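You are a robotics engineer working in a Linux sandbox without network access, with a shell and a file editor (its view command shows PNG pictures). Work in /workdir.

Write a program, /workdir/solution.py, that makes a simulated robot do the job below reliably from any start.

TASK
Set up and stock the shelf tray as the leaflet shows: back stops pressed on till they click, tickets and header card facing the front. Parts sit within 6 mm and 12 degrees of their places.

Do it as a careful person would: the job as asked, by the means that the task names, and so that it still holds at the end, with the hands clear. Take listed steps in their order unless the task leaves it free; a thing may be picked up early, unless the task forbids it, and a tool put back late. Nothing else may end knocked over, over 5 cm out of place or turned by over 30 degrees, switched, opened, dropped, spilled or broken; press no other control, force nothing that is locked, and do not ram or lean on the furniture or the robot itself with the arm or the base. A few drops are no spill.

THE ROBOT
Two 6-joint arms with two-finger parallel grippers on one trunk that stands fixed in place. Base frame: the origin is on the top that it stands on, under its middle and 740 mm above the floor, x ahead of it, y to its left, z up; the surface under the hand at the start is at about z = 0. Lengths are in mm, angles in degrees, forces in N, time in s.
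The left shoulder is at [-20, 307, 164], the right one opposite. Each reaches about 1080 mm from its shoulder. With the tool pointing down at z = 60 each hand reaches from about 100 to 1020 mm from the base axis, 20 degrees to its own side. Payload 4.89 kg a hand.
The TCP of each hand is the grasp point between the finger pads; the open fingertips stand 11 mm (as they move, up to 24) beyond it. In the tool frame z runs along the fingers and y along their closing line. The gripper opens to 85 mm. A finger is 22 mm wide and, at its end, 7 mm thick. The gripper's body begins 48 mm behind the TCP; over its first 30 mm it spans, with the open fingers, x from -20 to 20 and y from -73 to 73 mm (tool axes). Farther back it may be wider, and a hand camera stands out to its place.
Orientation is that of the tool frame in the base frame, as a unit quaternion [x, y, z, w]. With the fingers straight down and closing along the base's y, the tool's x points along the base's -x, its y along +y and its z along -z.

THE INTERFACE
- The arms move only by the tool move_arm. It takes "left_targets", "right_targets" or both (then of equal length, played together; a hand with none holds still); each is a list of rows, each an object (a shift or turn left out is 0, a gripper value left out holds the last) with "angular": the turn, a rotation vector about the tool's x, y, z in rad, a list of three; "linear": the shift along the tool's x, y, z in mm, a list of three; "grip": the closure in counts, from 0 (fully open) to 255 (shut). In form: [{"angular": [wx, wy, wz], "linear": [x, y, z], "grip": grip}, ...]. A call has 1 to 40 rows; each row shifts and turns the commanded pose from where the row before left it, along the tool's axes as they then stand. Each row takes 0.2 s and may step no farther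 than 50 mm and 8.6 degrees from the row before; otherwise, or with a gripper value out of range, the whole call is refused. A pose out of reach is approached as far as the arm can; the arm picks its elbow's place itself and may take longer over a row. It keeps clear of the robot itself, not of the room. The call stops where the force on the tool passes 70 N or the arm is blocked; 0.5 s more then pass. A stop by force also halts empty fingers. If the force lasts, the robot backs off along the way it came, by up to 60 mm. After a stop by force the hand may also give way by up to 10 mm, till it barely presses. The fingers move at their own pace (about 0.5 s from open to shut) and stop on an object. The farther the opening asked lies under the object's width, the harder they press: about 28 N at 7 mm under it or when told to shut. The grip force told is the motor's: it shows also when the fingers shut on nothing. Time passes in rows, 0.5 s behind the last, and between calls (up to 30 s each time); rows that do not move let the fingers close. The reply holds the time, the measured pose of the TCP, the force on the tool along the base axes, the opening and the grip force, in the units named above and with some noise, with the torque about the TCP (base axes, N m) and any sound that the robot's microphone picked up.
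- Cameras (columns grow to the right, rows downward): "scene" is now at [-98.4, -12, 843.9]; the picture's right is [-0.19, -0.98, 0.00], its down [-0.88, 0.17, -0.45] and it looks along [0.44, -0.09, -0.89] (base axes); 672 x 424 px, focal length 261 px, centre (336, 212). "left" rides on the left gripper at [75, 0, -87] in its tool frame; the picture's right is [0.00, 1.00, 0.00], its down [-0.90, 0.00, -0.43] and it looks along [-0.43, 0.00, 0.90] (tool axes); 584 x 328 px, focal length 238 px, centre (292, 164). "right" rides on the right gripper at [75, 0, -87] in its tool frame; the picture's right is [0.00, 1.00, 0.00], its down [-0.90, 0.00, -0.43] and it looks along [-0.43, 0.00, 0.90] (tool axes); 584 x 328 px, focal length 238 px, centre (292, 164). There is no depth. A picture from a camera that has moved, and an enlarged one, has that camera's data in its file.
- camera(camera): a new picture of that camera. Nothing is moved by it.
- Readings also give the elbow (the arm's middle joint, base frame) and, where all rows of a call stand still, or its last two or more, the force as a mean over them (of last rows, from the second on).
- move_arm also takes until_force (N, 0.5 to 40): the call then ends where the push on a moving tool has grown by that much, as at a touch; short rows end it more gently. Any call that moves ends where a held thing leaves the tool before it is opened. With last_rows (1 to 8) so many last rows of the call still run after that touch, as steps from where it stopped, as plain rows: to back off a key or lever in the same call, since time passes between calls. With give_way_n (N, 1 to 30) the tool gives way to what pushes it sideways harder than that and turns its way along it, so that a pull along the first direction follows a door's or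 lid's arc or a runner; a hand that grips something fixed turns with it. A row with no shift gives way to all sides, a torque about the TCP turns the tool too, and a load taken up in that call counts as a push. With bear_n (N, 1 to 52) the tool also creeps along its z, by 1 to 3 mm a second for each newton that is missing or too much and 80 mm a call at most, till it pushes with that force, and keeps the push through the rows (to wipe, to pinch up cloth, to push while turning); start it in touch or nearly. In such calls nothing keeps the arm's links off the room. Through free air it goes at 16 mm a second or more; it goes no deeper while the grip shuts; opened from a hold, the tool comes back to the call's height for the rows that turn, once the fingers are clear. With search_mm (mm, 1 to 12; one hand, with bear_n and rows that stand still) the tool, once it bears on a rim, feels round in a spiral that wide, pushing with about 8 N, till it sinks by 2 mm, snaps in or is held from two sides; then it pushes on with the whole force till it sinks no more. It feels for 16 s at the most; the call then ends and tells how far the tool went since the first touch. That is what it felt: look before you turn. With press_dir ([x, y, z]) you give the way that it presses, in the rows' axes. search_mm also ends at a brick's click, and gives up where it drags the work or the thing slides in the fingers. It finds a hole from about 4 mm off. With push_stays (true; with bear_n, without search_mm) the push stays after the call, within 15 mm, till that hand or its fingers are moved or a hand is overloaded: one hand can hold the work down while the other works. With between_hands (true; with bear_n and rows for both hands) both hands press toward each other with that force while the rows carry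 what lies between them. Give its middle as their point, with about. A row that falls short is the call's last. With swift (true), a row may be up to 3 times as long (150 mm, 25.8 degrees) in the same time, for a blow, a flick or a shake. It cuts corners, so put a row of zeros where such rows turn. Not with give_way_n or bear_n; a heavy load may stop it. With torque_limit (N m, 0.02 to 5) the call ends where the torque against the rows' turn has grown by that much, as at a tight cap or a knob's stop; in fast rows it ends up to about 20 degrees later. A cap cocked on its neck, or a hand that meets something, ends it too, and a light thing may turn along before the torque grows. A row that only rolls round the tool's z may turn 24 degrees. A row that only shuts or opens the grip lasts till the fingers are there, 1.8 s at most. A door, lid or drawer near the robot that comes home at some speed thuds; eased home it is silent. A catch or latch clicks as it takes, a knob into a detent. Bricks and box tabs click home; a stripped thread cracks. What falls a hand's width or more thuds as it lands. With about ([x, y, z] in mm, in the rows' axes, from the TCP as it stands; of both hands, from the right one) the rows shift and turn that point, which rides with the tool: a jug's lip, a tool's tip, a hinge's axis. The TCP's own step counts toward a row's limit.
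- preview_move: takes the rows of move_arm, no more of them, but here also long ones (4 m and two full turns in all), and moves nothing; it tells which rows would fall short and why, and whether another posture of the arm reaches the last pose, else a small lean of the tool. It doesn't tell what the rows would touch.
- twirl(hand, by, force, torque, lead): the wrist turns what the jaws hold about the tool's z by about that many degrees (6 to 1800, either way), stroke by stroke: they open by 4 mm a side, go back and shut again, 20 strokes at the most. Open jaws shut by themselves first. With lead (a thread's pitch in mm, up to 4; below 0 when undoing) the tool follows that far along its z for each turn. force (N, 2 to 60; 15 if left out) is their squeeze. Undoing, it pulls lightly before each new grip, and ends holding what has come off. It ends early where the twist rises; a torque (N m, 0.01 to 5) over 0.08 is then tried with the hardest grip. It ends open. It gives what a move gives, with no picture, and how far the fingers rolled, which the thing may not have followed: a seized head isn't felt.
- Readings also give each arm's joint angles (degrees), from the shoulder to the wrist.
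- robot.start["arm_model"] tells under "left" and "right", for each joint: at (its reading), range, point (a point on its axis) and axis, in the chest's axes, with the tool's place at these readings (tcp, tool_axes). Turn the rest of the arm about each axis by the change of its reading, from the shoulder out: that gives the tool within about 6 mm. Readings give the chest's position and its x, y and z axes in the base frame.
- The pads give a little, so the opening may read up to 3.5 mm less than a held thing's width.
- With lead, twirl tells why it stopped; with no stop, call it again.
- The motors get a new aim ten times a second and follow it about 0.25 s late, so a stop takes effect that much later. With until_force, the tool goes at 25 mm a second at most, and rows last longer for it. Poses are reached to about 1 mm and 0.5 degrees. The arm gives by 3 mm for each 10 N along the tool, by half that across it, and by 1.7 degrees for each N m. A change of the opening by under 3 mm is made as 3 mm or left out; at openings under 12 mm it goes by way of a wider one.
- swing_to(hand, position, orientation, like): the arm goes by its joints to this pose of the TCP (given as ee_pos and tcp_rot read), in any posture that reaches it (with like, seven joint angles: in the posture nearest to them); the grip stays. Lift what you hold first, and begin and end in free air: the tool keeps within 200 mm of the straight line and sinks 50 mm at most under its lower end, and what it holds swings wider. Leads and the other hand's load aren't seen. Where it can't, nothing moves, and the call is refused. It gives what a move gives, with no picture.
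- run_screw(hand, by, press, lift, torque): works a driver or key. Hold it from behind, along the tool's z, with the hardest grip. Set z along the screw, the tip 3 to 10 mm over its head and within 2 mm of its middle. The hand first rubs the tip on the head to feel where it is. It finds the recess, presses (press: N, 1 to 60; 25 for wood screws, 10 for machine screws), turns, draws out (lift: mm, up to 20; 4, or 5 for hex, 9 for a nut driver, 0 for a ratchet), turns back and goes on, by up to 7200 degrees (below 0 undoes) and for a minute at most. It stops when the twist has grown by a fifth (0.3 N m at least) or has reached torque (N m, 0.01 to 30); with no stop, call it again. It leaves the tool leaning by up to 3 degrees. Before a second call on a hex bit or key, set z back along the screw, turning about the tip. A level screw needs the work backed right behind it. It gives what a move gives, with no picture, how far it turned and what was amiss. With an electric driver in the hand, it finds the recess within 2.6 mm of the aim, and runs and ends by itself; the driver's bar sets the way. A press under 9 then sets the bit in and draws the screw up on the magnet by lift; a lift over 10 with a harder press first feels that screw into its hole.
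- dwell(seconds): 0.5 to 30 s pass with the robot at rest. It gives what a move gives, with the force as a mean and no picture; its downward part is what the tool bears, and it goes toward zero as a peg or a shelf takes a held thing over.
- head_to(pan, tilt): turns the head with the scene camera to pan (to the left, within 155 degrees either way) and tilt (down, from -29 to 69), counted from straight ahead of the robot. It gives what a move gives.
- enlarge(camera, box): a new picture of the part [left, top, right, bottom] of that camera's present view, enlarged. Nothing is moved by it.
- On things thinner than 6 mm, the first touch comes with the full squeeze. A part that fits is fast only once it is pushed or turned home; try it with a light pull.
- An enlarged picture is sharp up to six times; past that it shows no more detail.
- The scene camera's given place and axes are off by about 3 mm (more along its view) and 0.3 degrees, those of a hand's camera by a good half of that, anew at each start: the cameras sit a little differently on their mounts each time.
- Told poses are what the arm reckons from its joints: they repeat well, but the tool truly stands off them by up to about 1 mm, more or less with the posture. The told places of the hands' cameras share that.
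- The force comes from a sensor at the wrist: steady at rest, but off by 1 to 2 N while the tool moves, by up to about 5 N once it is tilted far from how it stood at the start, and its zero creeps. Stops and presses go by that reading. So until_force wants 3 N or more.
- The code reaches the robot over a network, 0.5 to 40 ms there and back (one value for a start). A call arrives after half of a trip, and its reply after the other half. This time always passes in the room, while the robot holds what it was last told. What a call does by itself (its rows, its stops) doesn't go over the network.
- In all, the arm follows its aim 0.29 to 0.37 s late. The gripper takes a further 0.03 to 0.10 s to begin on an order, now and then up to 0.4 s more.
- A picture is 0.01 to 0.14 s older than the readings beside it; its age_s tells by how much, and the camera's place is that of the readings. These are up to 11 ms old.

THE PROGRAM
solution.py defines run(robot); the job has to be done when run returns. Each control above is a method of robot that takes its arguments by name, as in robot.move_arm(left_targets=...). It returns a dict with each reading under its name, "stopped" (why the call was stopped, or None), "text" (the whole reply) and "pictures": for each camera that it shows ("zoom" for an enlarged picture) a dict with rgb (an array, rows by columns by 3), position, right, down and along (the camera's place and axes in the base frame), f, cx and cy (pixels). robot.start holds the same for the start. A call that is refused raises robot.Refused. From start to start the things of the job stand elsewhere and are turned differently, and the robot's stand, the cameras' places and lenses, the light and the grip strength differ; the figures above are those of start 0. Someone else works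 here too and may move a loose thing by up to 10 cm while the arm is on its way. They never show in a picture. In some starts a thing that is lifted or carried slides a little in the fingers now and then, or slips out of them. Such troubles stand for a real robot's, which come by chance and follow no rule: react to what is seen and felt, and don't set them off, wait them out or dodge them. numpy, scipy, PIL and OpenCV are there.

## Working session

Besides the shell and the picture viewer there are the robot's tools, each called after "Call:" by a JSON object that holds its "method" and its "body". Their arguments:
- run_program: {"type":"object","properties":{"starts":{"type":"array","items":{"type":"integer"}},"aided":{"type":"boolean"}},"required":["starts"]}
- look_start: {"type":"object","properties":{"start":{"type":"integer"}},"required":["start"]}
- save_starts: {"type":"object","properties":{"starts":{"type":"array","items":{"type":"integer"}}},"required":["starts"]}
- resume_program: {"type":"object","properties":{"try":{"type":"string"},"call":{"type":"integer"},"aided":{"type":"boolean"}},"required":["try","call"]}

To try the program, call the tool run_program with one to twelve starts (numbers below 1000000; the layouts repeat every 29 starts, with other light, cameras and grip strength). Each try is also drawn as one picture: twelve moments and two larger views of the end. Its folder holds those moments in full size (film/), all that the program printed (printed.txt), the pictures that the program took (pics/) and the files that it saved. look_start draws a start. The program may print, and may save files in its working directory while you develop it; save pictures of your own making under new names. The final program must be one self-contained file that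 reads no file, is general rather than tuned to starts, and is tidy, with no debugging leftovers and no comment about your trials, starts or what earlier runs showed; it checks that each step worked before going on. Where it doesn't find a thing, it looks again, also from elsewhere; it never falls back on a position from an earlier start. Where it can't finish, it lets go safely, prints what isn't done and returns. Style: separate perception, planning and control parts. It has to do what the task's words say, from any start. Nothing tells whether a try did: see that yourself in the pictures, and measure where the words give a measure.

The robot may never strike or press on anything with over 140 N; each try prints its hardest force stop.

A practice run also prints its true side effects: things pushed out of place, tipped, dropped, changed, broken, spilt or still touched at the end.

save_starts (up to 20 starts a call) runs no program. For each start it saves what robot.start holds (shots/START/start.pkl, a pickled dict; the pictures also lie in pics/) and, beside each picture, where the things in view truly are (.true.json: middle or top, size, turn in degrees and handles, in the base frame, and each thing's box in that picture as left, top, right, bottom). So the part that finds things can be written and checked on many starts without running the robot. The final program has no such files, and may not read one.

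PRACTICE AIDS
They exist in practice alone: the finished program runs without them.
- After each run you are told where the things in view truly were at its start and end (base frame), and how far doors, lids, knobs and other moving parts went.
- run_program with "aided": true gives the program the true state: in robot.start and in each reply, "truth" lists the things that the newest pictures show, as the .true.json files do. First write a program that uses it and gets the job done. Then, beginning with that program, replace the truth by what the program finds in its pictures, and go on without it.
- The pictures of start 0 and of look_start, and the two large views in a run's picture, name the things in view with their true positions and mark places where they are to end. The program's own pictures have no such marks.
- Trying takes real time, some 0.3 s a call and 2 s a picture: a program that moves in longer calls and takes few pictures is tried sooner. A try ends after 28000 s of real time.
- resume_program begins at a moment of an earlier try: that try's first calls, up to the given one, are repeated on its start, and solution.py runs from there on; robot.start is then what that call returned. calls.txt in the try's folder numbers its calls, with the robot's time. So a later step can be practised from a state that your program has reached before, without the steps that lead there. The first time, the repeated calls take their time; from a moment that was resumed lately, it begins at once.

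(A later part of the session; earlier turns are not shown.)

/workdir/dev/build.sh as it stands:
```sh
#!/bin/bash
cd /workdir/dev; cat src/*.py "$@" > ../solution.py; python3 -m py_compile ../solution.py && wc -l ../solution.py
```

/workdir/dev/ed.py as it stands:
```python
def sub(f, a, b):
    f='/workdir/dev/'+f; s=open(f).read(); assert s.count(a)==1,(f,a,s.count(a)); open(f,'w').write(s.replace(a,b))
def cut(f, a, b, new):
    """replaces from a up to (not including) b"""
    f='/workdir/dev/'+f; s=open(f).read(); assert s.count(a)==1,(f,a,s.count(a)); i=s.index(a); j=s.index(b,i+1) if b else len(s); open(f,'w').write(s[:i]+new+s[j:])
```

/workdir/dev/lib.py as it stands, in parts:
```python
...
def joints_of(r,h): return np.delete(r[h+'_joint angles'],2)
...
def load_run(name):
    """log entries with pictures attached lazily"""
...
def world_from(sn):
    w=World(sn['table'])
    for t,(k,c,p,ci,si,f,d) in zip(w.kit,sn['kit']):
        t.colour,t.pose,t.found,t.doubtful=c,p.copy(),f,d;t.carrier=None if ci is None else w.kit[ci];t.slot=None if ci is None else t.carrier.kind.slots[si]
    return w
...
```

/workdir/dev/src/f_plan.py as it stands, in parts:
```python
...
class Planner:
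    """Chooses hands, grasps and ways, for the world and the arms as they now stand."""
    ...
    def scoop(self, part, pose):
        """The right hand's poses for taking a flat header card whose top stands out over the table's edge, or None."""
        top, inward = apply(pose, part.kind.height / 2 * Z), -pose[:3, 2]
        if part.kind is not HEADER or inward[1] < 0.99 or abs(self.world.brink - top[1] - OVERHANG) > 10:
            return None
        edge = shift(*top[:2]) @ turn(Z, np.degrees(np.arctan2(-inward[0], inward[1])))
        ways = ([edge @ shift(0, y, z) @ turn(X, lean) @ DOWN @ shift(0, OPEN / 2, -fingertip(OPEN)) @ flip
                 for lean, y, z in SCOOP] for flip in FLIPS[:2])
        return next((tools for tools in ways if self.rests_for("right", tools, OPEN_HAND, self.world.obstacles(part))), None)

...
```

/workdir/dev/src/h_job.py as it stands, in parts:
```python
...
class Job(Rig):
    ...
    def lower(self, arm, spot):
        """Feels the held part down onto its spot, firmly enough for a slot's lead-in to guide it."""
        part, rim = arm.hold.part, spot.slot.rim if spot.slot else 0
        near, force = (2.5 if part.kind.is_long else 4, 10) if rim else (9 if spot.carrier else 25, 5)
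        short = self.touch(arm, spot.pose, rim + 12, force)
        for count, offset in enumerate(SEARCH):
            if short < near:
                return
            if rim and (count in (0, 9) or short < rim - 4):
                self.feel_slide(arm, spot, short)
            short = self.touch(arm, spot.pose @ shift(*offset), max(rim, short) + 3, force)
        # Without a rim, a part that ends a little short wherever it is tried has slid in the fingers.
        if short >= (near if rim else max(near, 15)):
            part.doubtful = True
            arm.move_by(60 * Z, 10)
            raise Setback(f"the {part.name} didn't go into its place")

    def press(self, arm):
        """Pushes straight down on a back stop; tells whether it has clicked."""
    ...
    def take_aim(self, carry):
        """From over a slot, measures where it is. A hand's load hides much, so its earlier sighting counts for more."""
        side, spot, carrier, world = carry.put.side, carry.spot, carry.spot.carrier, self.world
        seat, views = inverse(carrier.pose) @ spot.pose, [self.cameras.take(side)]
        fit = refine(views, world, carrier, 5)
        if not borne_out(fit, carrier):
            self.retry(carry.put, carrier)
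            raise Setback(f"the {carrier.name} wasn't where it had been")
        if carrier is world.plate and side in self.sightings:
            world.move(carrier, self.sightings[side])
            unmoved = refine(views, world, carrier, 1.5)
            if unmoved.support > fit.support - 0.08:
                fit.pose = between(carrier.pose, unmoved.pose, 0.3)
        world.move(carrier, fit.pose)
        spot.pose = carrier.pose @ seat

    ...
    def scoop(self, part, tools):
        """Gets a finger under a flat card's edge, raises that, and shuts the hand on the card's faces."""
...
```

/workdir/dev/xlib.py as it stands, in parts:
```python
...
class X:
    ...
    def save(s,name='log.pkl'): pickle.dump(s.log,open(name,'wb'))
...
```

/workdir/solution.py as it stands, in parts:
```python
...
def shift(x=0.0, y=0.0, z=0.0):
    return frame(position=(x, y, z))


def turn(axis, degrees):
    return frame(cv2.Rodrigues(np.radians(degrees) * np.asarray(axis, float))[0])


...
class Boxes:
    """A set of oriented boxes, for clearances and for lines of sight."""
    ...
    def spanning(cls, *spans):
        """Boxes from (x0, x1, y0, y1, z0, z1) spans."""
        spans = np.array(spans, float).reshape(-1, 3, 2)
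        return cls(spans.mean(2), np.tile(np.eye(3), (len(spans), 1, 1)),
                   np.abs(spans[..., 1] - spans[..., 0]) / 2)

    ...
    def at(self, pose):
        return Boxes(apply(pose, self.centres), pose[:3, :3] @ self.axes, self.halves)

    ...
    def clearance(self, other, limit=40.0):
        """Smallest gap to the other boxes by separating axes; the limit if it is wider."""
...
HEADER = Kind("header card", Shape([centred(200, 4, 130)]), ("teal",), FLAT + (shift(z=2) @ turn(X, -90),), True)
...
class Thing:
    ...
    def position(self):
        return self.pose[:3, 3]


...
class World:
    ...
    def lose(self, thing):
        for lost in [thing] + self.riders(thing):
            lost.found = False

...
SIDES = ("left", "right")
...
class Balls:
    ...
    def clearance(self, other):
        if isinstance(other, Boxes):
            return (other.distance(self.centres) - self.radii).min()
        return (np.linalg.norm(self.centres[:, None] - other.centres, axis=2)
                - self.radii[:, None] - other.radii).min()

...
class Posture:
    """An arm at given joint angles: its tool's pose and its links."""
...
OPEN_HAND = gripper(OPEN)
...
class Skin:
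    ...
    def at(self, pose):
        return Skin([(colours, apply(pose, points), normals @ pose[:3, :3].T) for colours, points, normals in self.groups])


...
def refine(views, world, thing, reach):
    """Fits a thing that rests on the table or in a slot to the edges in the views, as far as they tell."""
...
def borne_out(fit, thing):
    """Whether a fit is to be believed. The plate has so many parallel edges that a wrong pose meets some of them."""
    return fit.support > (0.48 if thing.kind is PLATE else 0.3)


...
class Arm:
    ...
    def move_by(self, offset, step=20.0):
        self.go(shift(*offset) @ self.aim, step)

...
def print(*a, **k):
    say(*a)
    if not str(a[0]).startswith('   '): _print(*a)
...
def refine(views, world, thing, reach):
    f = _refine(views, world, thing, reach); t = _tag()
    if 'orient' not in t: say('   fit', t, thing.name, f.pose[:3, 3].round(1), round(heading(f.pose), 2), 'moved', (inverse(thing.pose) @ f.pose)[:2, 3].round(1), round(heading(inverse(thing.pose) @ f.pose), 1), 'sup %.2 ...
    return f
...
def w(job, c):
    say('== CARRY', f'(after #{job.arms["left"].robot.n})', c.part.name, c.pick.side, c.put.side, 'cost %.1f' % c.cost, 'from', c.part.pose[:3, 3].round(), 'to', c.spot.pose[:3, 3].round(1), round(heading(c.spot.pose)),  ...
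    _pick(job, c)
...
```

```bash
cd /workdir/dev; python3 - <<'E'
from ed import *
sub('src/h_job.py','''        fit = refine(views, world, carrier, 5)
        if not borne_out(fit, carrier):
''','''        fit, wider = (refine(views, world, carrier, reach) for reach in (5, 18))
        if not borne_out(fit, carrier) or carrier is world.plate and wider.support > fit.support + 0.04:
''')
sub('src/h_job.py','''            part.doubtful = True
            arm.move_by(60 * Z, 10)
''','''            part.doubtful = True
            if spot.carrier:
                self.world.lose(spot.carrier)
            arm.move_by(60 * Z, 10)
''')
sub('src/f_plan.py','inward[1] < 0.99','inward[1] < 0.9')
E
cat > t21.py <<'E'
from lib import *
R=load_run('054_start190');e=R['pics'][-1];w=world_from(R['end']);p=next(p for p in w.kit if p.kind is HEADER)
P=Planner(w,{h:Posture(h,joints_of(e['state'],h)) for h in SIDES})
print(p.position.round(),p.pose[:3,2].round(2),w.brink)
for d in (0,8,12,-20,-35):
    pose=shift(*p.position)@turn(Z,d)@shift(*-p.position)@p.pose
    s=P.scoop(p,pose)
    table=Boxes.spanning((-100,900,w.brink,0,-40,0),(-100,900,w.brink-500,w.brink-100,-40,0))
    print(d,pose[:3,2].round(2),s and [round(OPEN_HAND.at(t).clearance(table),1) for t in s])
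E
python3 t21.py; ./build.sh; cp -r src snap/v055; cp ../solution.py snap/solution_v055.py; awk 'length>131' ../solution.py; grep -nE "print\(|open\(|pickle|truth|start [0-9]" ../solution.py; head -30 ../solution.py
```

```text
[ 496. -671.    2.] [ 0.21 -0.98 -0.  ] -695.0
0 [ 0.21 -0.98 -0.  ] [40.0, np.float64(2.9), np.float64(5.1), np.float64(24.9), 40.0]
8 [ 0.34 -0.94 -0.  ] [40.0, np.float64(5.1), np.float64(6.5), np.float64(24.9), 40.0]
12 [ 0.41 -0.91 -0.  ] [40.0, np.float64(7.2), np.float64(7.8), np.float64(24.3), 40.0]
-20 [-0.14 -0.99 -0.  ] [40.0, np.float64(2.9), np.float64(5.0), np.float64(24.9), 40.0]
-35 [-0.39 -0.92 -0.  ] [40.0, np.float64(6.5), np.float64(7.4), np.float64(24.3), 40.0]
2650 ../solution.py
1300:def orient_by_print(views, world, part):
1907:        def in_the_open(posture):
1912:            return all(in_the_open(postures[i]) for i in self.random.permutation(len(postures)))
1920:                if in_the_open(way[-1]):
1957:            if not in_the_open(via):
2309:    def read_print(self, part):
2316:                votes = orient_by_print(views, self.world, part)
2598:                self.read_print(part)
2621:                print(f"Setback: {setback}.")
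2646:        print("Not in place: " + ", ".join(undone) if undone else "The tray is set up and stocked.")
"""Sets up and stocks the shelf tray as its leaflet shows.

Sections: geometry, the kit, the robot's body, perception, planning, control, the job.
Lengths are in mm, angles in degrees; a pose is a 4 x 4 matrix in the base frame.
"""
import contextlib
import functools
import itertools
from dataclasses import dataclass, field

import cv2
import numpy as np
from scipy import ndimage
from scipy.optimize import least_squares
from scipy.spatial import ConvexHull
from scipy.spatial.transform import Rotation

# =====================================================================================
# GEOMETRY
# =====================================================================================

X, Y, Z = np.eye(3)


def unit(v):
    return v / (np.linalg.norm(v, axis=-1, keepdims=True) + 1e-12)


def frame(rotation=None, position=(0, 0, 0)):
    pose = np.eye(4)
```

Call:
{"method": "run_program", "body": {"starts": [301,304,307,310,313,316]}}

```text
start 301: the program ran to its end; ended at 1221 s after 402 calls; force stops 1, the hardest at 84 N; side effects: none; picture: runs/055_start301/film.png
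truly, at the start (base frame, mm): shelf tray plate middle [272.0, 65.0, 18.0], turned -178.0 degrees; lane divider middle [350.0, 244.0, 36.0], turned 2.0 degrees; lane divider middle [348.0, 278.0, 36.0], turned 2.0 degrees; lane divider middle [347.0, 312.0, 36.0], turned 2.0 degrees; lane divider middle [345.0, 346.0, 36.0], turned 2.0 degrees; front fence middle [475.0, 76.0, 26.0], turned -102.0 degrees; header card middle [456.0, -303.0, 73.0], turned -80.0 degrees; mini liner carton middle [559.0, -327.0, 44.0], turned 68.0 degrees; purple price ticket middle [294.0, -243.0, 24.0], turned -88.0 degrees; cotton swab carton middle [360.0, -259.0, 44.0], turned -76.0 degrees; green price ticket middle [288.0, -93.0, 24.0], turned -88.0 degrees; fabric plaster carton middle [205.0, -374.0, 44.0], turned -97.0 degrees; red price ticket middle [291.0, -168.0, 24.0], turned -88.0 degrees; back stop middle [240.0, 348.0, 36.0], turned -93.0 degrees; back stop middle [368.0, 456.0, 36.0], turned -53.0 degrees; back stop middle [473.0, 316.0, 8.0], turned -159.0 degrees
truly, at the end (base frame, mm): shelf tray plate middle [272.0, 65.0, 18.0], turned -178.0 degrees; lane divider middle [217.0, 84.0, 69.0], turned -57.0 degrees; lane divider middle [238.0, 56.0, 40.0], turned -88.0 degrees; lane divider middle [384.0, 61.0, 40.0], turned -88.0 degrees; lane divider middle [310.0, 58.0, 40.0], turned -87.0 degrees; front fence middle [473.0, 76.0, 26.0], turned -102.0 degrees; header card middle [456.0, -303.0, 73.0], turned -80.0 degrees; mini liner carton middle [559.0, -327.0, 44.0], turned 68.0 degrees; purple price ticket middle [294.0, -243.0, 24.0], turned -88.0 degrees; cotton swab carton middle [360.0, -259.0, 44.0], turned -76.0 degrees; green price ticket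 middle [288.0, -93.0, 24.0], turned -88.0 degrees; red price ticket middle [291.0, -168.0, 24.0], turned -88.0 degrees; back stop middle [272.0, 65.0, 48.0], turned -177.0 degrees; back stop middle [346.0, 68.0, 48.0], turned 3.0 degrees; back stop middle [198.0, 62.0, 48.0], turned -177.0 degrees; shelf tray leaflet middle [695.0, 63.0, 133.0], turned -83.0 degrees
Setback: the divider slipped out of the fingers.
Setback: there is no way for the right arm.
Setback: there is no way for the right arm.
Setback: the divider wasn't where it had been.
Setback: the divider wasn't where it had been.
Setback: the divider wasn't where it had been.
Setback: the divider wasn't where it had been.
Setback: the divider wasn't where it had been.
Setback: there is no way for the right arm.
Setback: there is no way for the right arm.
Setback: there is no way for the right arm.
Setback: there is no way for the right arm.
Setback: there is no way for the right arm.
Setback: there is no way for the right arm.
Setback: there is no way for the right arm.
Setback: there is no way for the right arm.
Setback: there is no way for the right arm.
Setback: there is no way for the right arm.
Setback: the right arm didn't get through: stopped in row 4 (right hand): the held thing left the tool; the commanded pose is now the measured one.
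Setback: there is no way for the right arm.
Setback: the divider wasn't where it had been.
Setback: the divider wasn't where it had been.
Setback: the divider wasn't where it had been.
Setback: the divider wasn't where it had been.
Setback: the divider wasn't where it had been.
Setback: the divider wasn't where it had been.
Not in place: divider, fence, purple carton, green carton, red carton, purple ticket, green ticket, red ticket, header card

start 304: the program ran to its end; ended at 1058 s after 385 calls; force stops 0; side effects: none; picture: runs/055_start304/film.png
truly, at the start (base frame, mm): shelf tray plate middle [328.0, 100.0, 18.0], turned -90.0 degrees; lane divider middle [261.0, 294.0, 36.0], turned -8.0 degrees; lane divider middle [265.0, 328.0, 36.0], turned -8.0 degrees; lane divider middle [270.0, 362.0, 36.0], turned -8.0 degrees; lane divider middle [275.0, 395.0, 36.0], turned -8.0 degrees; front fence middle [473.0, 84.0, 26.0], turned -87.0 degrees; header card middle [450.0, -217.0, 73.0], turned -90.0 degrees; mini liner carton middle [359.0, -170.0, 44.0], turned -81.0 degrees; purple price ticket middle [266.0, -247.0, 24.0], turned -93.0 degrees; cotton swab carton middle [83.0, -83.0, 44.0], turned 178.0 degrees; green price ticket middle [274.0, -97.0, 24.0], turned -93.0 degrees; fabric plaster carton middle [631.0, -126.0, 44.0], turned -8.0 degrees; red price ticket middle [270.0, -172.0, 24.0], turned -93.0 degrees; back stop middle [335.0, 492.0, 36.0], turned -87.0 degrees; card holder middle [450.0, -217.0, 20.0], turned -90.0 degrees; shelf tray leaflet middle [618.0, 157.0, 133.0], turned -90.0 degrees
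truly, at the end (base frame, mm): shelf tray plate middle [328.0, 100.0, 18.0], turned -90.0 degrees; lane divider middle [336.0, 212.0, 40.0], turned 0.0 degrees; lane divider middle [337.0, 138.0, 40.0], turned 0.0 degrees; lane divider middle [336.0, 64.0, 40.0], turned 0.0 degrees; lane divider middle [336.0, -11.0, 40.0], turned 0.0 degrees; front fence middle [266.0, 100.0, 30.0], turned -90.0 degrees; header card middle [411.0, 101.0, 77.0], turned -90.0 degrees; mini liner carton middle [295.0, 175.0, 56.0], turned -90.0 degrees; purple price ticket middle [242.0, 175.0, 28.0], turned -90.0 degrees; cotton swab carton middle [294.0, 101.0, 56.0], turned -90.0 degrees; green price ticket middle [242.0, 99.0, 28.0], turned -90.0 degrees; fabric plaster carton middle [294.0, 26.0, 56.0], turned 90.0 degrees; red price ticket middle [242.0, 26.0, 28.0], turned -90.0 degrees; back stop middle [328.0, 26.0, 48.0], turned 90.0 degrees; back stop middle [328.0, 100.0, 48.0], turned 90.0 degrees; back stop middle [328.0, 174.0, 48.0], turned -90.0 degrees
The tray is set up and stocked.

start 307: the program ran to its end; ended at 1039 s after 361 calls; force stops 0; side effects: none; picture: runs/055_start307/film.png
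truly, at the start (base frame, mm): shelf tray plate middle [309.0, -28.0, 18.0], turned 92.0 degrees; lane divider middle [395.0, 181.0, 36.0], turned -17.0 degrees; lane divider middle [405.0, 214.0, 36.0], turned -17.0 degrees; lane divider middle [415.0, 246.0, 36.0], turned -17.0 degrees; lane divider middle [425.0, 279.0, 36.0], turned -17.0 degrees; front fence middle [473.0, -6.0, 26.0], turned -99.0 degrees; header card middle [539.0, -287.0, 73.0], turned -120.0 degrees; mini liner carton middle [187.0, -371.0, 44.0], turned 175.0 degrees; purple price ticket middle [269.0, -374.0, 24.0], turned -91.0 degrees; cotton swab carton middle [401.0, -451.0, 44.0], turned 99.0 degrees; green price ticket middle [272.0, -224.0, 24.0], turned -91.0 degrees; fabric plaster carton middle [342.0, -277.0, 44.0], turned -171.0 degrees; red price ticket middle [270.0, -299.0, 24.0], turned -91.0 degrees; back stop middle [229.0, 411.0, 8.0], turned -131.0 degrees; back stop middle [194.0, 323.0, 36.0], turned -117.0 degrees; back stop middle [453.0, 417.0, 36.0], turned -50.0 degrees
truly, at the end (base frame, mm): shelf tray plate middle [309.0, -28.0, 18.0], turned 92.0 degrees; lane divider middle [305.0, -140.0, 40.0], turned 2.0 degrees; lane divider middle [303.0, -65.0, 40.0], turned 2.0 degrees; lane divider middle [300.0, 8.0, 40.0], turned 2.0 degrees; lane divider middle [298.0, 83.0, 40.0], turned 2.0 degrees; front fence middle [372.0, -27.0, 30.0], turned -88.0 degrees; header card middle [226.0, -31.0, 77.0], turned 92.0 degrees; mini liner carton middle [345.0, -101.0, 56.0], turned -88.0 degrees; cotton swab carton middle [342.0, -27.0, 56.0], turned 92.0 degrees; green price ticket middle [394.0, -26.0, 28.0], turned 92.0 degrees; fabric plaster carton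 middle [341.0, 47.0, 56.0], turned -88.0 degrees; back stop middle [307.0, 46.0, 48.0], turned 92.0 degrees; back stop middle [309.0, -28.0, 48.0], turned -88.0 degrees; back stop middle [311.0, -102.0, 48.0], turned -88.0 degrees; fence holder middle [473.0, -6.0, 10.0], turned -99.0 degrees; ticket holder middle [270.0, -299.0, 10.0], turned -91.0 degrees
The tray is set up and stocked.

start 310: the program ran to its end; ended at 959 s after 359 calls; force stops 0; side effects: none; picture: runs/055_start310/film.png
truly, at the start (base frame, mm): shelf tray plate middle [298.0, 49.0, 18.0], turned -10.0 degrees; lane divider middle [438.0, 287.0, 36.0], turned 18.0 degrees; lane divider middle [428.0, 320.0, 36.0], turned 18.0 degrees; lane divider middle [417.0, 352.0, 36.0], turned 18.0 degrees; lane divider middle [407.0, 384.0, 36.0], turned 18.0 degrees; front fence middle [518.0, 91.0, 26.0], turned -90.0 degrees; header card middle [407.0, -214.0, 73.0], turned -109.0 degrees; mini liner carton middle [347.0, -417.0, 44.0], turned -109.0 degrees; purple price ticket middle [277.0, -285.0, 24.0], turned -89.0 degrees; cotton swab carton middle [565.0, -213.0, 44.0], turned -179.0 degrees; green price ticket middle [276.0, -135.0, 24.0], turned -89.0 degrees; fabric plaster carton middle [91.0, -138.0, 44.0], turned -157.0 degrees; red price ticket middle [276.0, -210.0, 24.0], turned -89.0 degrees; back stop middle [428.0, 520.0, 8.0], turned 105.0 degrees; shelf tray leaflet middle [674.0, 204.0, 133.0], turned -86.0 degrees; card holder middle [407.0, -214.0, 20.0], turned -109.0 degrees
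truly, at the end (base frame, mm): shelf tray plate middle [298.0, 49.0, 18.0], turned -10.0 degrees; lane divider middle [408.0, 37.0, 40.0], turned 80.0 degrees; lane divider middle [336.0, 50.0, 40.0], turned 80.0 degrees; lane divider middle [263.0, 64.0, 40.0], turned 80.0 degrees; lane divider middle [190.0, 77.0, 40.0], turned 79.0 degrees; front fence middle [287.0, -13.0, 30.0], turned -10.0 degrees; header card middle [313.0, 130.0, 77.0], turned -11.0 degrees; mini liner carton middle [220.0, 28.0, 56.0], turned 169.0 degrees; cotton swab carton middle [293.0, 15.0, 56.0], turned 169.0 degrees; green price ticket middle [283.0, -36.0, 28.0], turned -11.0 degrees; fabric plaster carton middle [365.0, 3.0, 56.0], turned 170.0 degrees; back stop middle [371.0, 35.0, 48.0], turned 170.0 degrees; back stop middle [225.0, 62.0, 48.0], turned -10.0 degrees; back stop middle [298.0, 49.0, 48.0], turned -11.0 degrees; fence holder middle [518.0, 91.0, 10.0], turned -90.0 degrees; divider holder middle [423.0, 336.0, 10.0], turned 18.0 degrees
The tray is set up and stocked.

start 313: the program ran to its end; ended at 1092 s after 399 calls; force stops 0; side effects: none; picture: runs/055_start313/film.png
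truly, at the start (base frame, mm): shelf tray plate middle [229.0, 104.0, 18.0], turned -175.0 degrees; lane divider middle [285.0, 248.0, 36.0], turned 0.0 degrees; lane divider middle [285.0, 282.0, 36.0], turned 0.0 degrees; lane divider middle [285.0, 316.0, 36.0], turned 0.0 degrees; lane divider middle [285.0, 350.0, 36.0], turned 0.0 degrees; front fence middle [422.0, -5.0, 26.0], turned -86.0 degrees; header card middle [433.0, -259.0, 73.0], turned -91.0 degrees; mini liner carton middle [637.0, -181.0, 44.0], turned 116.0 degrees; purple price ticket middle [220.0, -238.0, 24.0], turned -75.0 degrees; cotton swab carton middle [329.0, -342.0, 44.0], turned 131.0 degrees; green price ticket middle [180.0, -93.0, 24.0], turned -75.0 degrees; fabric plaster carton middle [341.0, -74.0, 44.0], turned -112.0 degrees; red price ticket middle [200.0, -166.0, 24.0], turned -75.0 degrees; back stop middle [210.0, 429.0, 8.0], turned -155.0 degrees; back stop middle [371.0, 440.0, 8.0], turned 168.0 degrees; back stop middle [503.0, 421.0, 8.0], turned -46.0 degrees
truly, at the end (base frame, mm): shelf tray plate middle [229.0, 104.0, 18.0], turned -175.0 degrees; lane divider middle [267.0, 100.0, 40.0], turned -85.0 degrees; lane divider middle [340.0, 107.0, 40.0], turned -85.0 degrees; lane divider middle [193.0, 92.0, 40.0], turned -85.0 degrees; lane divider middle [119.0, 86.0, 40.0], turned -85.0 degrees; front fence middle [222.0, 166.0, 30.0], turned 6.0 degrees; header card middle [236.0, 21.0, 77.0], turned -174.0 degrees; mini liner carton middle [300.0, 145.0, 56.0], turned -175.0 degrees; purple price ticket middle [294.0, 197.0, 28.0], turned -175.0 degrees; cotton swab carton middle [226.0, 138.0, 56.0], turned -175.0 degrees; green price ticket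 middle [220.0, 189.0, 28.0], turned -175.0 degrees; fabric plaster carton middle [151.0, 128.0, 56.0], turned -175.0 degrees; red price ticket middle [147.0, 183.0, 28.0], turned -174.0 degrees; back stop middle [229.0, 104.0, 48.0], turned 5.0 degrees; back stop middle [302.0, 111.0, 48.0], turned -175.0 degrees; back stop middle [155.0, 97.0, 48.0], turned 5.0 degrees
The tray is set up and stocked.

start 316: the program ran to its end; ended at 1147 s after 407 calls; force stops 0; side effects: none; picture: runs/055_start316/film.png
truly, at the start (base frame, mm): shelf tray plate middle [222.0, 199.0, 18.0], turned 147.0 degrees; lane divider middle [313.0, 399.0, 36.0], turned 0.0 degrees; lane divider middle [313.0, 433.0, 36.0], turned 0.0 degrees; lane divider middle [313.0, 467.0, 36.0], turned 0.0 degrees; lane divider middle [313.0, 501.0, 36.0], turned 0.0 degrees; front fence middle [458.0, 188.0, 26.0], turned -90.0 degrees; header card middle [528.0, -74.0, 73.0], turned -88.0 degrees; mini liner carton middle [192.0, -180.0, 44.0], turned -133.0 degrees; purple price ticket middle [278.0, -203.0, 24.0], turned -94.0 degrees; cotton swab carton middle [431.0, -90.0, 44.0], turned -111.0 degrees; green price ticket middle [289.0, -53.0, 24.0], turned -94.0 degrees; fabric plaster carton middle [104.0, -8.0, 44.0], turned 128.0 degrees; red price ticket middle [284.0, -128.0, 24.0], turned -94.0 degrees; back stop middle [201.0, 613.0, 8.0], turned -152.0 degrees; back stop middle [304.0, 633.0, 36.0], turned -110.0 degrees; back stop middle [466.0, 515.0, 8.0], turned -70.0 degrees
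truly, at the end (base frame, mm): shelf tray plate middle [222.0, 199.0, 18.0], turned 147.0 degrees; lane divider middle [311.0, 131.0, 40.0], turned 57.0 degrees; lane divider middle [249.0, 171.0, 40.0], turned 57.0 degrees; lane divider middle [187.0, 212.0, 40.0], turned 57.0 degrees; lane divider middle [125.0, 252.0, 40.0], turned -123.0 degrees; front fence middle [257.0, 251.0, 30.0], turned -33.0 degrees; header card middle [176.0, 129.0, 77.0], turned 147.0 degrees; mini liner carton middle [302.0, 186.0, 56.0], turned -33.0 degrees; purple price ticket middle [331.0, 230.0, 28.0], turned 147.0 degrees; cotton swab carton middle [240.0, 227.0, 56.0], turned -32.0 degrees; green price ticket middle [269.0, 270.0, 28.0], turned 147.0 degrees; fabric plaster carton middle [178.0, 267.0, 56.0], turned 147.0 degrees; red price ticket middle [207.0, 311.0, 28.0], turned 147.0 degrees; back stop middle [160.0, 239.0, 48.0], turned -33.0 degrees; back stop middle [284.0, 159.0, 48.0], turned 147.0 degrees; back stop middle [222.0, 199.0, 48.0], turned -33.0 degrees
The tray is set up and stocked.
```

View /workdir/runs/055_start301/film.png

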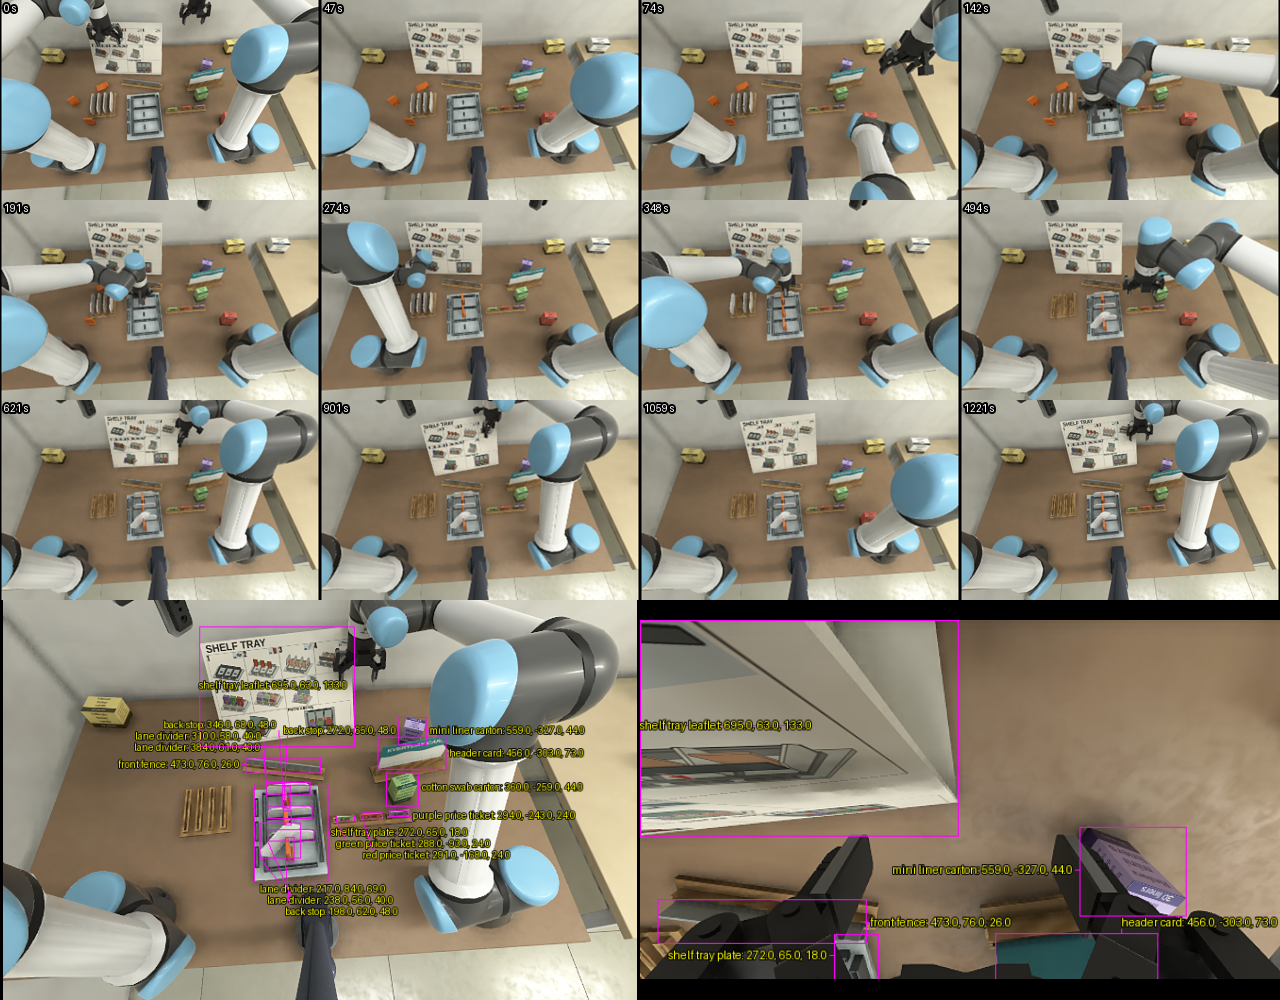

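```bash
cd /workdir/runs/055_start301; ls; wc -l calls.txt; awk '$1>130{printf "%s:%s%s ",$1,int($2),substr($4,1,1)}' calls.txt | cut -c1-3000; ls pics | tail -n +62 | tr '\n' ' ' | sed 's/.png//g; s/[0-9]*_[a-z]*.json//g' | tr -s ' ' | cut -c1-1500
```

```text
calls.txt
film
film.png
pics
printed.txt
solution.py
402 calls.txt
131:364m 132:365m 133:367m 134:372m 135:372c 136:376m 137:382m 138:383m 139:385m 140:389m 141:389e 142:393m 143:393c 144:393e 145:398m 146:399m 147:401m 148:405m 149:406c 150:409m 151:415m 152:416m 153:418m 154:422m 155:422e 156:426m 157:426c 158:426e 159:431m 160:432m 161:434m 162:439m 163:441m 164:441c 165:446m 166:446c 167:450m 168:450c 169:450e 170:454m 171:454e 172:459m 173:459e 174:464m 175:464e 176:472m 177:477m 178:477c 179:484m 180:484c 181:493m 182:494m 183:494c 184:498m 185:498c 186:526m 187:530m 188:533m 189:536m 190:538m 191:542m 192:542c 193:546m 194:546c 195:552m 196:552c 197:552e 198:555m 199:555e 200:563m 201:563e 202:568m 203:568e 204:581m 205:587m 206:587c 207:587e 208:593m 209:597m 210:597c 211:602m 212:602c 213:611m 214:612m 215:612c 216:612e 217:615m 218:615e 219:621m 220:621e 221:626m 222:626e 223:639m 224:639c 225:639e 226:646m 227:646c 228:651m 229:651c 230:655m 231:655c 232:655e 233:659m 234:659e 235:664m 236:664e 237:669m 238:669e 239:680m 240:681c 241:681e 242:688m 243:688c 244:694m 245:694c 246:699m 247:699c 248:699e 249:702m 250:702e 251:707m 252:707e 253:712m 254:712e 255:723m 256:723c 257:723e 258:728m 259:728c 260:733m 261:733c 262:739m 263:739c 264:739e 265:743m 266:743e 267:748m 268:748e 269:752m 270:752e 271:767m 272:767c 273:767e 274:768m 275:770m 276:771e 277:809m 278:810m 279:839m 280:843m 281:846m 282:848m 283:852m 284:852c 285:858m 286:858c 287:864m 288:864c 289:864e 290:868m 291:868e 292:873m 293:873e 294:881m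 295:881e 296:894m 297:894c 298:894e 299:900m 300:900c 301:906m 302:906c 303:911m 304:911c 305:911e 306:916m 307:916e 308:921m 309:921e 310:928m 311:928e 312:940m 313:945m 314:945c 315:945e 316:952m 317:956m 318:956c 319:961m 320:961c 321:970m 322:971m 323:971c 324:971e 325:975m 326:975e 327:982m 328:982e 329:988m 330:988e 331:1002m 332:1008m 333:1008c 334:1008e 335:1014m 336:1019m 337:1019c 338:1024m 339:1024c 340:1029m 341:1029c 342:1029e 343:1033m 344:1033e 345:1039m 346:1039e 347:1044m 348:1044e 349:1059m 350:1064m 351:1064c 352:1064e 353:1071m 354:1076m 355:1076c 356:1081m 357:1081c 358:1086m 359:1086c 360:1087e 361:1090m 362:1090e 363:1097m 364:1097e 365:1102m 366:1102e 367:1116m 368:1122m 369:1122c 370:1122e 371:1128m 372:1133m 373:1133c 374:1138m 375:1138c 376:1144m 377:1144c 378:1144e 379:1148m 380:1148e 381:1154m 382:1154e 383:1160m 384:1160e 385:1177m 386:1183m 387:1183c 388:1183e 389:1189m 390:1194m 391:1194c 392:1199m 393:1199c 394:1205m 395:1205c 396:1205e 397:1209m 398:1209e 399:1215m 400:1215e 401:1220m 402:1220e 
073_left 074_zoom 080_left 091_right 092_zoom 098_right 109_left 110_zoom 124_left 125_zoom 131_left 140_zoom 143_left 144_zoom 149_left 156_zoom 158_left 159_zoom 165_left 172_zoom 174_left 175_zoom 180_left 187_zoom 189_left 190_zoom 197_left 199_left 201_left 202_zoom 204_zoom 206_zoom 209_zoom 212_right 214_right 218_right 220_right 228_right 230_right 232_right 233_zoom 236_zoom 238_zoom 240_zoom 244_left 245_zoom 248_right 250_right 253_right 254_zoom 256_zoom 259_zoom 261_zoom 263_right 264_zoom 266_right 268_right 271_right 272_zoom 274_zoom 276_zoom 278_zoom 280_right 281_zoom 283_right 286_right 288_right 289_zoom 291_zoom 293_zoom 295_zoom 297_right 298_zoom 300_right 303_right 305_right 306_zoom 308_zoom 310_zoom 312_zoom 314_right 315_zoom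 318_zoom 328_right 330_right 332_right 333_zoom 335_zoom 337_zoom 339_zoom 341_right 342_zoom 345_right 347_right 349_right 350_zoom 352_zoom 354_zoom 356_zoom 359_left 360_zoom 364_right 366_right 369_right 370_zoom 372_zoom 374_zoom 376_zoom 380_left 381_zoom 384_right 386_right 388_right 389_zoom 391_zoom 393_zoom 395_zoom 399_left 400_zoom 403_right 405_right 407_right 408_zoom 410_zoom 412_zoom 414_zoom 418_left 419_zoom 422_right 424_right 426_right 427_zoom 429_zoom 431_zoom 433_zoom 437_left 438_zoom 441_right 443_right 445_right 446_zoom 448_zoom 450_zoom 452_zoom 
```

```bash
cd /workdir/runs/055_start301/pics; python3 - <<'E'
from PIL import Image
import json
fs=['197_left','199_left','201_left','204_zoom','206_zoom','209_zoom','233_zoom','238_zoom','314_right']
W=Image.new('RGB',(3*440,3*250))
for i,f in enumerate(fs): W.paste(Image.open(f+'.png').resize((440,248)),(i%3*440,i//3*250))
W.save('/tmp/m.png');print(open('199_left.json').read()[:500])
E
```

```text
{"position": [15.7, 51.5, 307.3], "right": [-0.0031, 1.0, 0.0051], "down": [0.9012, 0.0006, 0.4334], "along": [0.4334, 0.0059, -0.9012], "f": 237.7, "cx": 292.0, "cy": 164.0, "age_s": 0.129}
```

View /tmp/m.png

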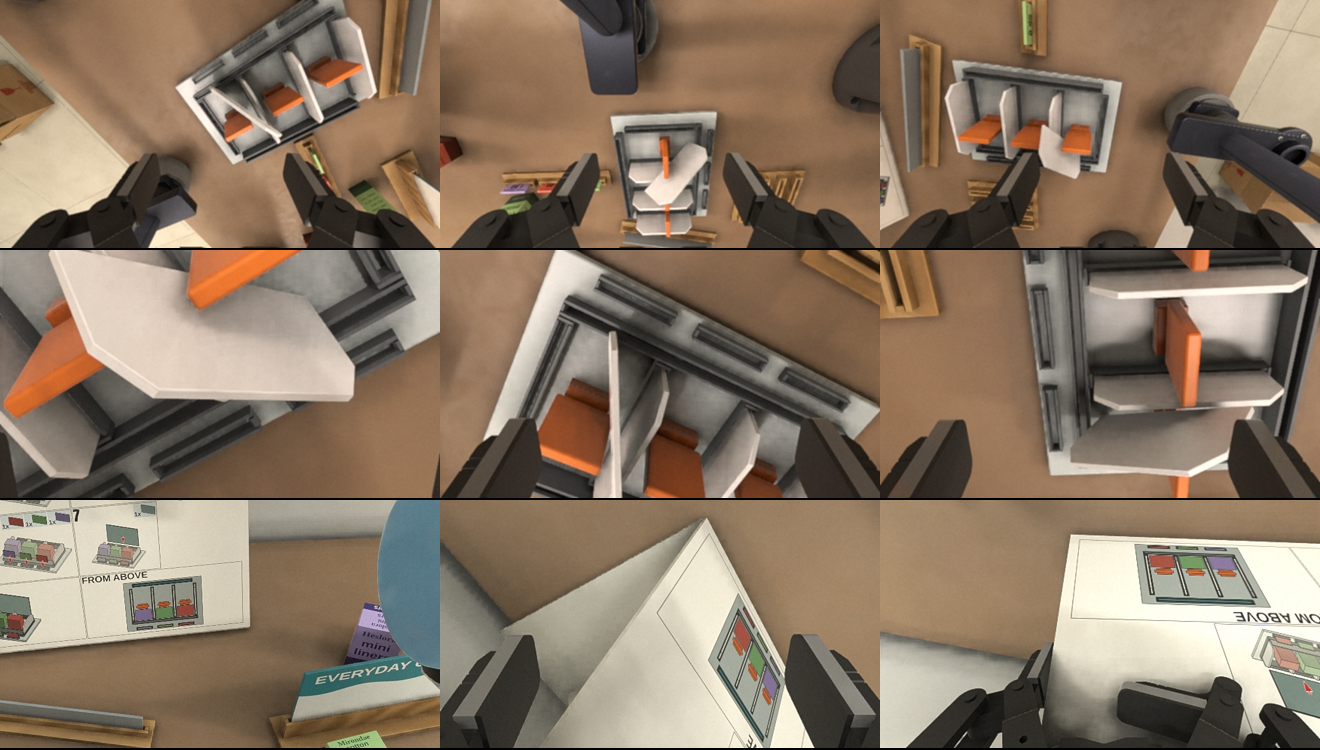

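```bash
cd /workdir/dev; sed -n 196,306p src/d_look.py
```

```text
    def at(self, pose):
        return Skin([(colours, apply(pose, points), normals @ pose[:3, :3].T) for colours, points, normals in self.groups])


@functools.lru_cache(maxsize=None)
def skin_of(kind, colours, fallen=False):
    """What shows of a thing's faces; a holder hides the header card's foot."""
    boxes = kind.shape.boxes
    pitch = np.sqrt(np.prod(np.sort(kind.shape.size)[1:]) / 30)
    if kind is HEADER:
        return Skin.joined([Skin.on(Boxes.spanning((-100, 100, -2, 2, 20, 65)), colours, 15),
                            Skin.on(Boxes.spanning((-100, 100, -2, 2, -65 if fallen else -35, 20)), colours + ("grey",), pitch)])
    if kind is PLATE:
        return Skin.on(boxes[[0, -1]], colours, pitch)
    if kind in HOLDERS:
        return Skin.on(boxes[:1], colours + kind.slots[0].kind.colours, 0.8 * pitch)
    return Skin.on(boxes, colours, pitch)


class Sight:
    """What one view tells about things that are not yet accounted for."""

    def __init__(self, view, world, without=()):
        self.view, self.depth, self.images = view, view.robot_depth.copy(), {}
        (near, far), (_, left) = world.table
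        off_table, far_off = (view.depth_of(Boxes.spanning((near + 10, far - 10, y, left - 10, -1, 0))) == FAR
                              for y in (world.brink, world.brink - HEADER.height / 2))
        self.known = dict.fromkeys(PAINTS, off_table | (self.depth < FAR))
        self.known["teal"] = far_off | (self.depth < FAR)       # the header card may stand out over the edge
        for thing in world.things:
            if thing not in without:
                self.account_for(thing)

    def account_for(self, thing):
        depth = self.view.depth_of(thing.boxes)
        self.depth, self.images = np.minimum(self.depth, depth + 8), {}
        scale = self.view.project(thing.pose[:3, 3])[1]
        width = 2 * int(np.clip((8 if thing.kind is LEAFLET else 2) / scale, 1, 10)) + 1
        covered = cv2.dilate((depth < FAR).astype(np.uint8), np.ones((width, width), np.uint8)) > 0
        for colour in PAINTS if thing.kind is LEAFLET else (thing.colour, "grey"):
            self.known[colour] = self.known[colour] | covered

    def evidence(self, colours):
        """Two layers: how each pixel speaks for or against a new thing of these colours, and how far it sees."""
        if colours not in self.images:
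            def whole(image):
                return cv2.resize(image.astype(np.float32), tuple(self.view.size), interpolation=cv2.INTER_NEAREST)

            fresh = sum(self.view.member([colour]) * whole(~self.known[colour]) for colour in colours)
            against = 0.4 * (1 - self.view.member(colours)) + 0.6 * self.view.member(["table"])
            self.images[colours] = np.dstack([fresh - against, whole(self.depth)])
        return self.images[colours]


def weigh(sights, skin, poses):
    """For each pose, the area that speaks for it less that against it, and the sum of both."""
    total, seen = np.zeros((2, len(poses)))
    for sight in sights:
        view = sight.view
        local = (inverse(view.pose) @ poses).astype(np.float32)
        rows = np.nonzero(view.covers(view.project(poses[:, :3, 3])[0], -0.6 * view.size[1]))[0]
        for colours, points, normals in skin.groups if len(rows) else ():
            spots = local[rows, :3, :3] @ points.T.astype(np.float32) + local[rows, :3, 3:]
            distances = np.linalg.norm(spots, axis=1)
            areas = np.maximum(-(local[rows, :3, :3] @ normals.T.astype(np.float32) * spots).sum(1) / distances, 0)
            scales = np.maximum(spots[:, 2:], 1) / view.focal
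            layers = sample(sight.evidence(colours), (spots[:, :2] / scales).transpose(0, 2, 1) + view.centre, 0)
            areas *= (distances < layers[..., 1]) * np.minimum(1, 2.5 / scales[:, 0]) * view.lens.trust
            total[rows] += (areas * layers[..., 0]).sum(1)
            seen[rows] += (areas * np.abs(layers[..., 0])).sum(1)
    return total, seen


def merit(sights, skin, poses):
    """Rewards poses that explain much and are contradicted little."""
    total, seen = weigh(sights, skin, poses)
    return total * np.abs(total) / (seen + 1e-6)


def climb(score, poses, freedoms, rounds=18, tries=12, keep=3):
    """Improves each pose by ever smaller random steps, dropping the worst on the way; the best come first."""
    random, best = np.random.default_rng(0), score(poses)
    for scale in np.geomspace(1, 0.04, rounds):
        steps = scale * random.normal(size=(len(poses) * tries, len(freedoms))) @ np.array(freedoms, float)
        guesses = np.repeat(poses, tries, 0)
        guesses[:, :3, :3] = Rotation.from_rotvec(np.radians(steps[:, 3:])).as_matrix() @ guesses[:, :3, :3]
        guesses[:, :3, 3] += steps[:, :3]
        scores = score(guesses).reshape(-1, tries)
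        better = scores.max(1) > best
        poses = np.where(better[:, None, None], guesses[np.arange(len(poses)) * tries + scores.argmax(1)], poses)
        best = np.maximum(best, scores.max(1))
        order = np.argsort(-best)[:max(keep, int(0.8 * len(poses)))]
        poses, best = poses[order], best[order]
    return poses


def hot_spots(sights, colours, spans, height, size, count=14):
    """Where the most unexplained colour gathers at this height."""
    points = table_grid(spans, 8, height)
    heat = np.zeros(points.shape[:2], np.float32)
    for sight in sights:
        layers = sample(sight.evidence(colours), sight.view.project(points)[0], 0)
        heat += np.maximum(layers[..., 0], -0.03) * (np.linalg.norm(points - sight.view.eye, axis=2) < layers[..., 1])
    heat, points, spots = ndimage.gaussian_filter(heat, size / 50).ravel(), points.reshape(-1, 3) * (1, 1, 0), []
    for _ in range(count):
        spots.append(points[np.argmax(heat)])
        heat[np.linalg.norm(points - spots[-1], axis=1) < max(size / 3.5, 35)] = -99
    return spots
```

```bash
cd /workdir/dev; grep -n "PAINTS" src/*.py | head; sed -n 1,112p src/d_look.py; grep -n "^PLATE\|^LEAFLET\|^DIVIDER\|def plate_\|def slot_walls" -A7 src/b_kit.py | head -70
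```

```text
src/d_look.py:11:PAINTS = {
src/d_look.py:30:    for name, (start, end, width) in PAINTS.items():
src/d_look.py:224:        self.known = dict.fromkeys(PAINTS, off_table | (self.depth < FAR))
src/d_look.py:236:        for colour in PAINTS if thing.kind is LEAFLET else (thing.colour, "grey"):


# =====================================================================================
# PERCEPTION. Things are found by the colours on their faces, then measured by their edges.
# =====================================================================================

TABLE_RGB = np.array([140.0, 110.0, 87.0])      # pictures are balanced so that the table shows like this
FAR = 5000.0

# Each paint is a stretch in the plane of log(red / green) and log(blue / green), and its width.
PAINTS = {
    "table": ((0.175, -0.15), (0.245, -0.225), 0.022),
    "wood": ((0.23, -0.295), (0.38, -0.56), 0.03),
    "grey": ((-0.02, 0.02), (0.11, -0.09), 0.03),
    "orange": ((0.55, -0.47), (0.72, -0.95), 0.06),
    "red": ((0.40, -0.11), (0.90, -0.27), 0.06),
    "purple": ((0.12, 0.16), (0.28, 0.55), 0.06),
    "green": ((-0.09, -0.42), (-0.40, -0.25), 0.065),
    "teal": ((-0.22, 0.0), (-0.70, 0.06), 0.05),
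    "yellow": ((0.06, -0.36), (0.14, -0.65), 0.035),
}
CHROMA_STEP, CHROMA_CELLS = 0.01, 256


def paint_chances():
    """For each paint, how likely it is at each cell of the colour plane."""
    steps = (np.arange(CHROMA_CELLS) - CHROMA_CELLS / 2) * CHROMA_STEP
    cells = np.stack(np.meshgrid(steps, steps, indexing="ij"), -1).reshape(-1, 2)
    odds = {}
    for name, (start, end, width) in PAINTS.items():
        stretch = np.subtract(end, start)
        nearest = start + np.clip((cells - start) @ stretch / (stretch @ stretch), 0, 1)[:, None] * stretch
        odds[name] = (1 + ((cells - nearest) ** 2).sum(1) / (8 * width ** 2)) ** -5
    return {name: (value / (sum(odds.values()) + 1e-3)).astype(np.float32) for name, value in odds.items()}


PAINT_CHANCES = paint_chances()


def camera_pose(picture):
    return frame(np.column_stack([picture[k] for k in ("right", "down", "along")]), picture["position"])


def sample(image, pixels, outside=None):
    """The image's values at a two-dimensional array of pixel positions."""
    border = {"borderMode": cv2.BORDER_REPLICATE} if outside is None else {"borderValue": outside}
    return cv2.remap(image, (pixels - 0.5).astype(np.float32), None, cv2.INTER_LINEAR, **border)


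def table_grid(spans, pitch, height=0.0):
    xs, ys = np.meshgrid(*(np.arange(low, high, pitch) for low, high in spans), indexing="ij")
    return np.stack([xs, ys, np.full(xs.shape, height)], -1)


@dataclass
class Lens:
    """What has been learnt about one camera."""
    trust: float = 1.0
    error: np.ndarray = field(default_factory=lambda: np.zeros(6))      # of its mount, as a nudge
    gains: np.ndarray = field(default_factory=lambda: np.ones(3))
    table_seen: int = 0


class View:
    """One picture, with what the robot itself hides in it."""

    def __init__(self, picture, lens, blockers, arms):
        self.lens, self.blockers, self.arms = lens, blockers, arms
        self.told, self.rgb = camera_pose(picture), np.asarray(picture["rgb"])
        self.pose = self.told @ nudge(lens.error)
        self.focal, self.centre = picture["f"], np.array([picture["cx"], picture["cy"]])
        self.size = np.array(self.rgb.shape[1::-1])

    @property
    def eye(self):
        return self.pose[:3, 3]

    def project(self, points):
        """Pixels of the points, and how many mm a pixel spans there."""
        local = apply(inverse(self.pose), points)
        scale = np.maximum(local[..., 2], 1e-3) / self.focal
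        return local[..., :2] / scale[..., None] + self.centre, scale

    def covers(self, pixels, margin=2):
        return ((pixels > margin) & (pixels < self.size - margin)).all(-1)

    def shows(self, points, margin=10):
        """Which points lie in the picture and not behind the robot."""
        hidden = self.blockers.hide(points, self.eye) | self.arms.hide(points, self.eye, margin)
        return self.covers(self.project(points)[0]) & ~hidden

    def balance(self):
        """Sets the camera's gains by the table's colour, if this picture shows more of it than any before."""
        points = table_grid(((0, 600), (-480, 480)), 20).reshape(-1, 3)
        columns, rows = self.project(points[self.shows(points)])[0].astype(int).T
        rgb = cv2.blur(self.rgb, (3, 3))[rows, columns].astype(float)
        brown = rgb[(rgb[:, 0] > 1.1 * rgb[:, 1]) & (rgb[:, 1] > 1.1 * rgb[:, 2]) & (rgb[:, 2] > 25)]
        if len(brown) > max(self.lens.table_seen, 40):
            ratios = np.median(brown / brown[:, 1:2], 0)
            self.lens.gains, self.lens.table_seen = TABLE_RGB / (ratios * np.median(brown[:, 1])), len(brown)

    def tones(self):
        return cv2.GaussianBlur(np.log(self.rgb * self.lens.gains.astype(np.float32) + 25), (0, 0), 0.8)

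    def chroma(self):
        """Each pixel's cell in the colour plane."""
        tones = np.log(cv2.GaussianBlur(self.rgb * self.lens.gains.astype(np.float32), (0, 0), 0.7) + 10)
        cells = np.rint((tones[..., ::2] - tones[..., 1:2]) / CHROMA_STEP) + CHROMA_CELLS // 2
        cells[self.rgb.min(2) > 244] = CHROMA_CELLS // 2
        return (np.clip(cells, 0, CHROMA_CELLS - 1) @ (CHROMA_CELLS, 1)).astype(np.uint16)
10:PLATE_TOP, HOLDER_TOP = 12.0, 8.0
11-POST = (23.8, 9.8, 7.5)                     # that a back stop is pressed on
12-
13-
14-class Shape:
15-    """A rigid body: boxes for clearances and sight, an outline for fitting to pictures."""
16-
17-    def __init__(self, spans, bodies=None, lines=(), spacing=3.0):
--
71:DIVIDER = Kind("divider", Shape(
72-    [(-60, 60, -2, 2, -27.5, 12.5), (-52, 52, -2, 2, 12, 20), (-45, 45, -2, 2, 12, 27.5)],
73-    [[(s * x, y, z) for s in (-1, 1) for y in (-2, 2) for x, z in ((60, -27.5), (60, 12.5), (45, 27.5))]]),
74-    ("grey",), FLAT)
75-FENCE = Kind("fence", Shape([centred(226, 4, 36)]), ("grey",), FLAT)
76-CARTON = Kind("carton", Shape([centred(58, 42, 88)]), COLOURS,
77-              (shift(z=44), shift(z=21) @ turn(X, 90), shift(z=29) @ turn(Y, 90)))
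78-TICKET = Kind("ticket", Shape([centred(50, 4, 32)], spacing=2), COLOURS, FLAT, True)
--
83:def slot_walls(slot, play, wall):
84-    """The block round a slot."""
85-    length, depth = slot.kind.shape.size[:2] + 2 * (np.array(play) + wall)
86-    return Boxes.spanning(footed(length, depth, slot.rim)).at(slot.floor)
87-
88-
89:def plate_kind():
90-    """The plate. Its slots are in the order of the leaflet's steps."""
91-    def row(kind, y, rim, lanes=(0,), degrees=0):
92-        return [Slot(kind, shift(k * LANE, y, PLATE_TOP) @ turn(Z, degrees), rim, colour)
93-                for k, colour in zip(lanes, itertools.cycle(kind.colours))]
94-
95-    slots = (row(STOP, 0.6, 8, (-1, 0, 1)) + row(DIVIDER, 8.5, 12, (-1.5, -0.5, 0.5, 1.5), 90) + row(FENCE, -62, 12)
96-             + row(CARTON, -33, 0, (-1, 0, 1)) + row(TICKET, -85.6, 8, (-1, 0, 1)) + row(HEADER, 84, 24))
--
115:PLATE = plate_kind()
116-HOLDERS = (holder_kind(HEADER, 225, 60, 32, [(0, 0)]),
117-           holder_kind(DIVIDER, 150, 140, 12, [(0, y) for y in (-51, -17, 17, 51)]),
118-           holder_kind(FENCE, 250, 45, 12, [(0, 0)]),
119-           holder_kind(TICKET, 230, 40, 12, [(x, 0) for x in (-75, 0, 75)]))
120:LEAFLET = Kind("leaflet", Shape(Boxes.spanning(centred(420, 5, 326)).at(shift(z=133) @ turn(X, -36))), ("grey",))
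121-STOCK_BOX = Kind("stock box", Shape([footed(110, 65, 75)]), ("yellow",))
```

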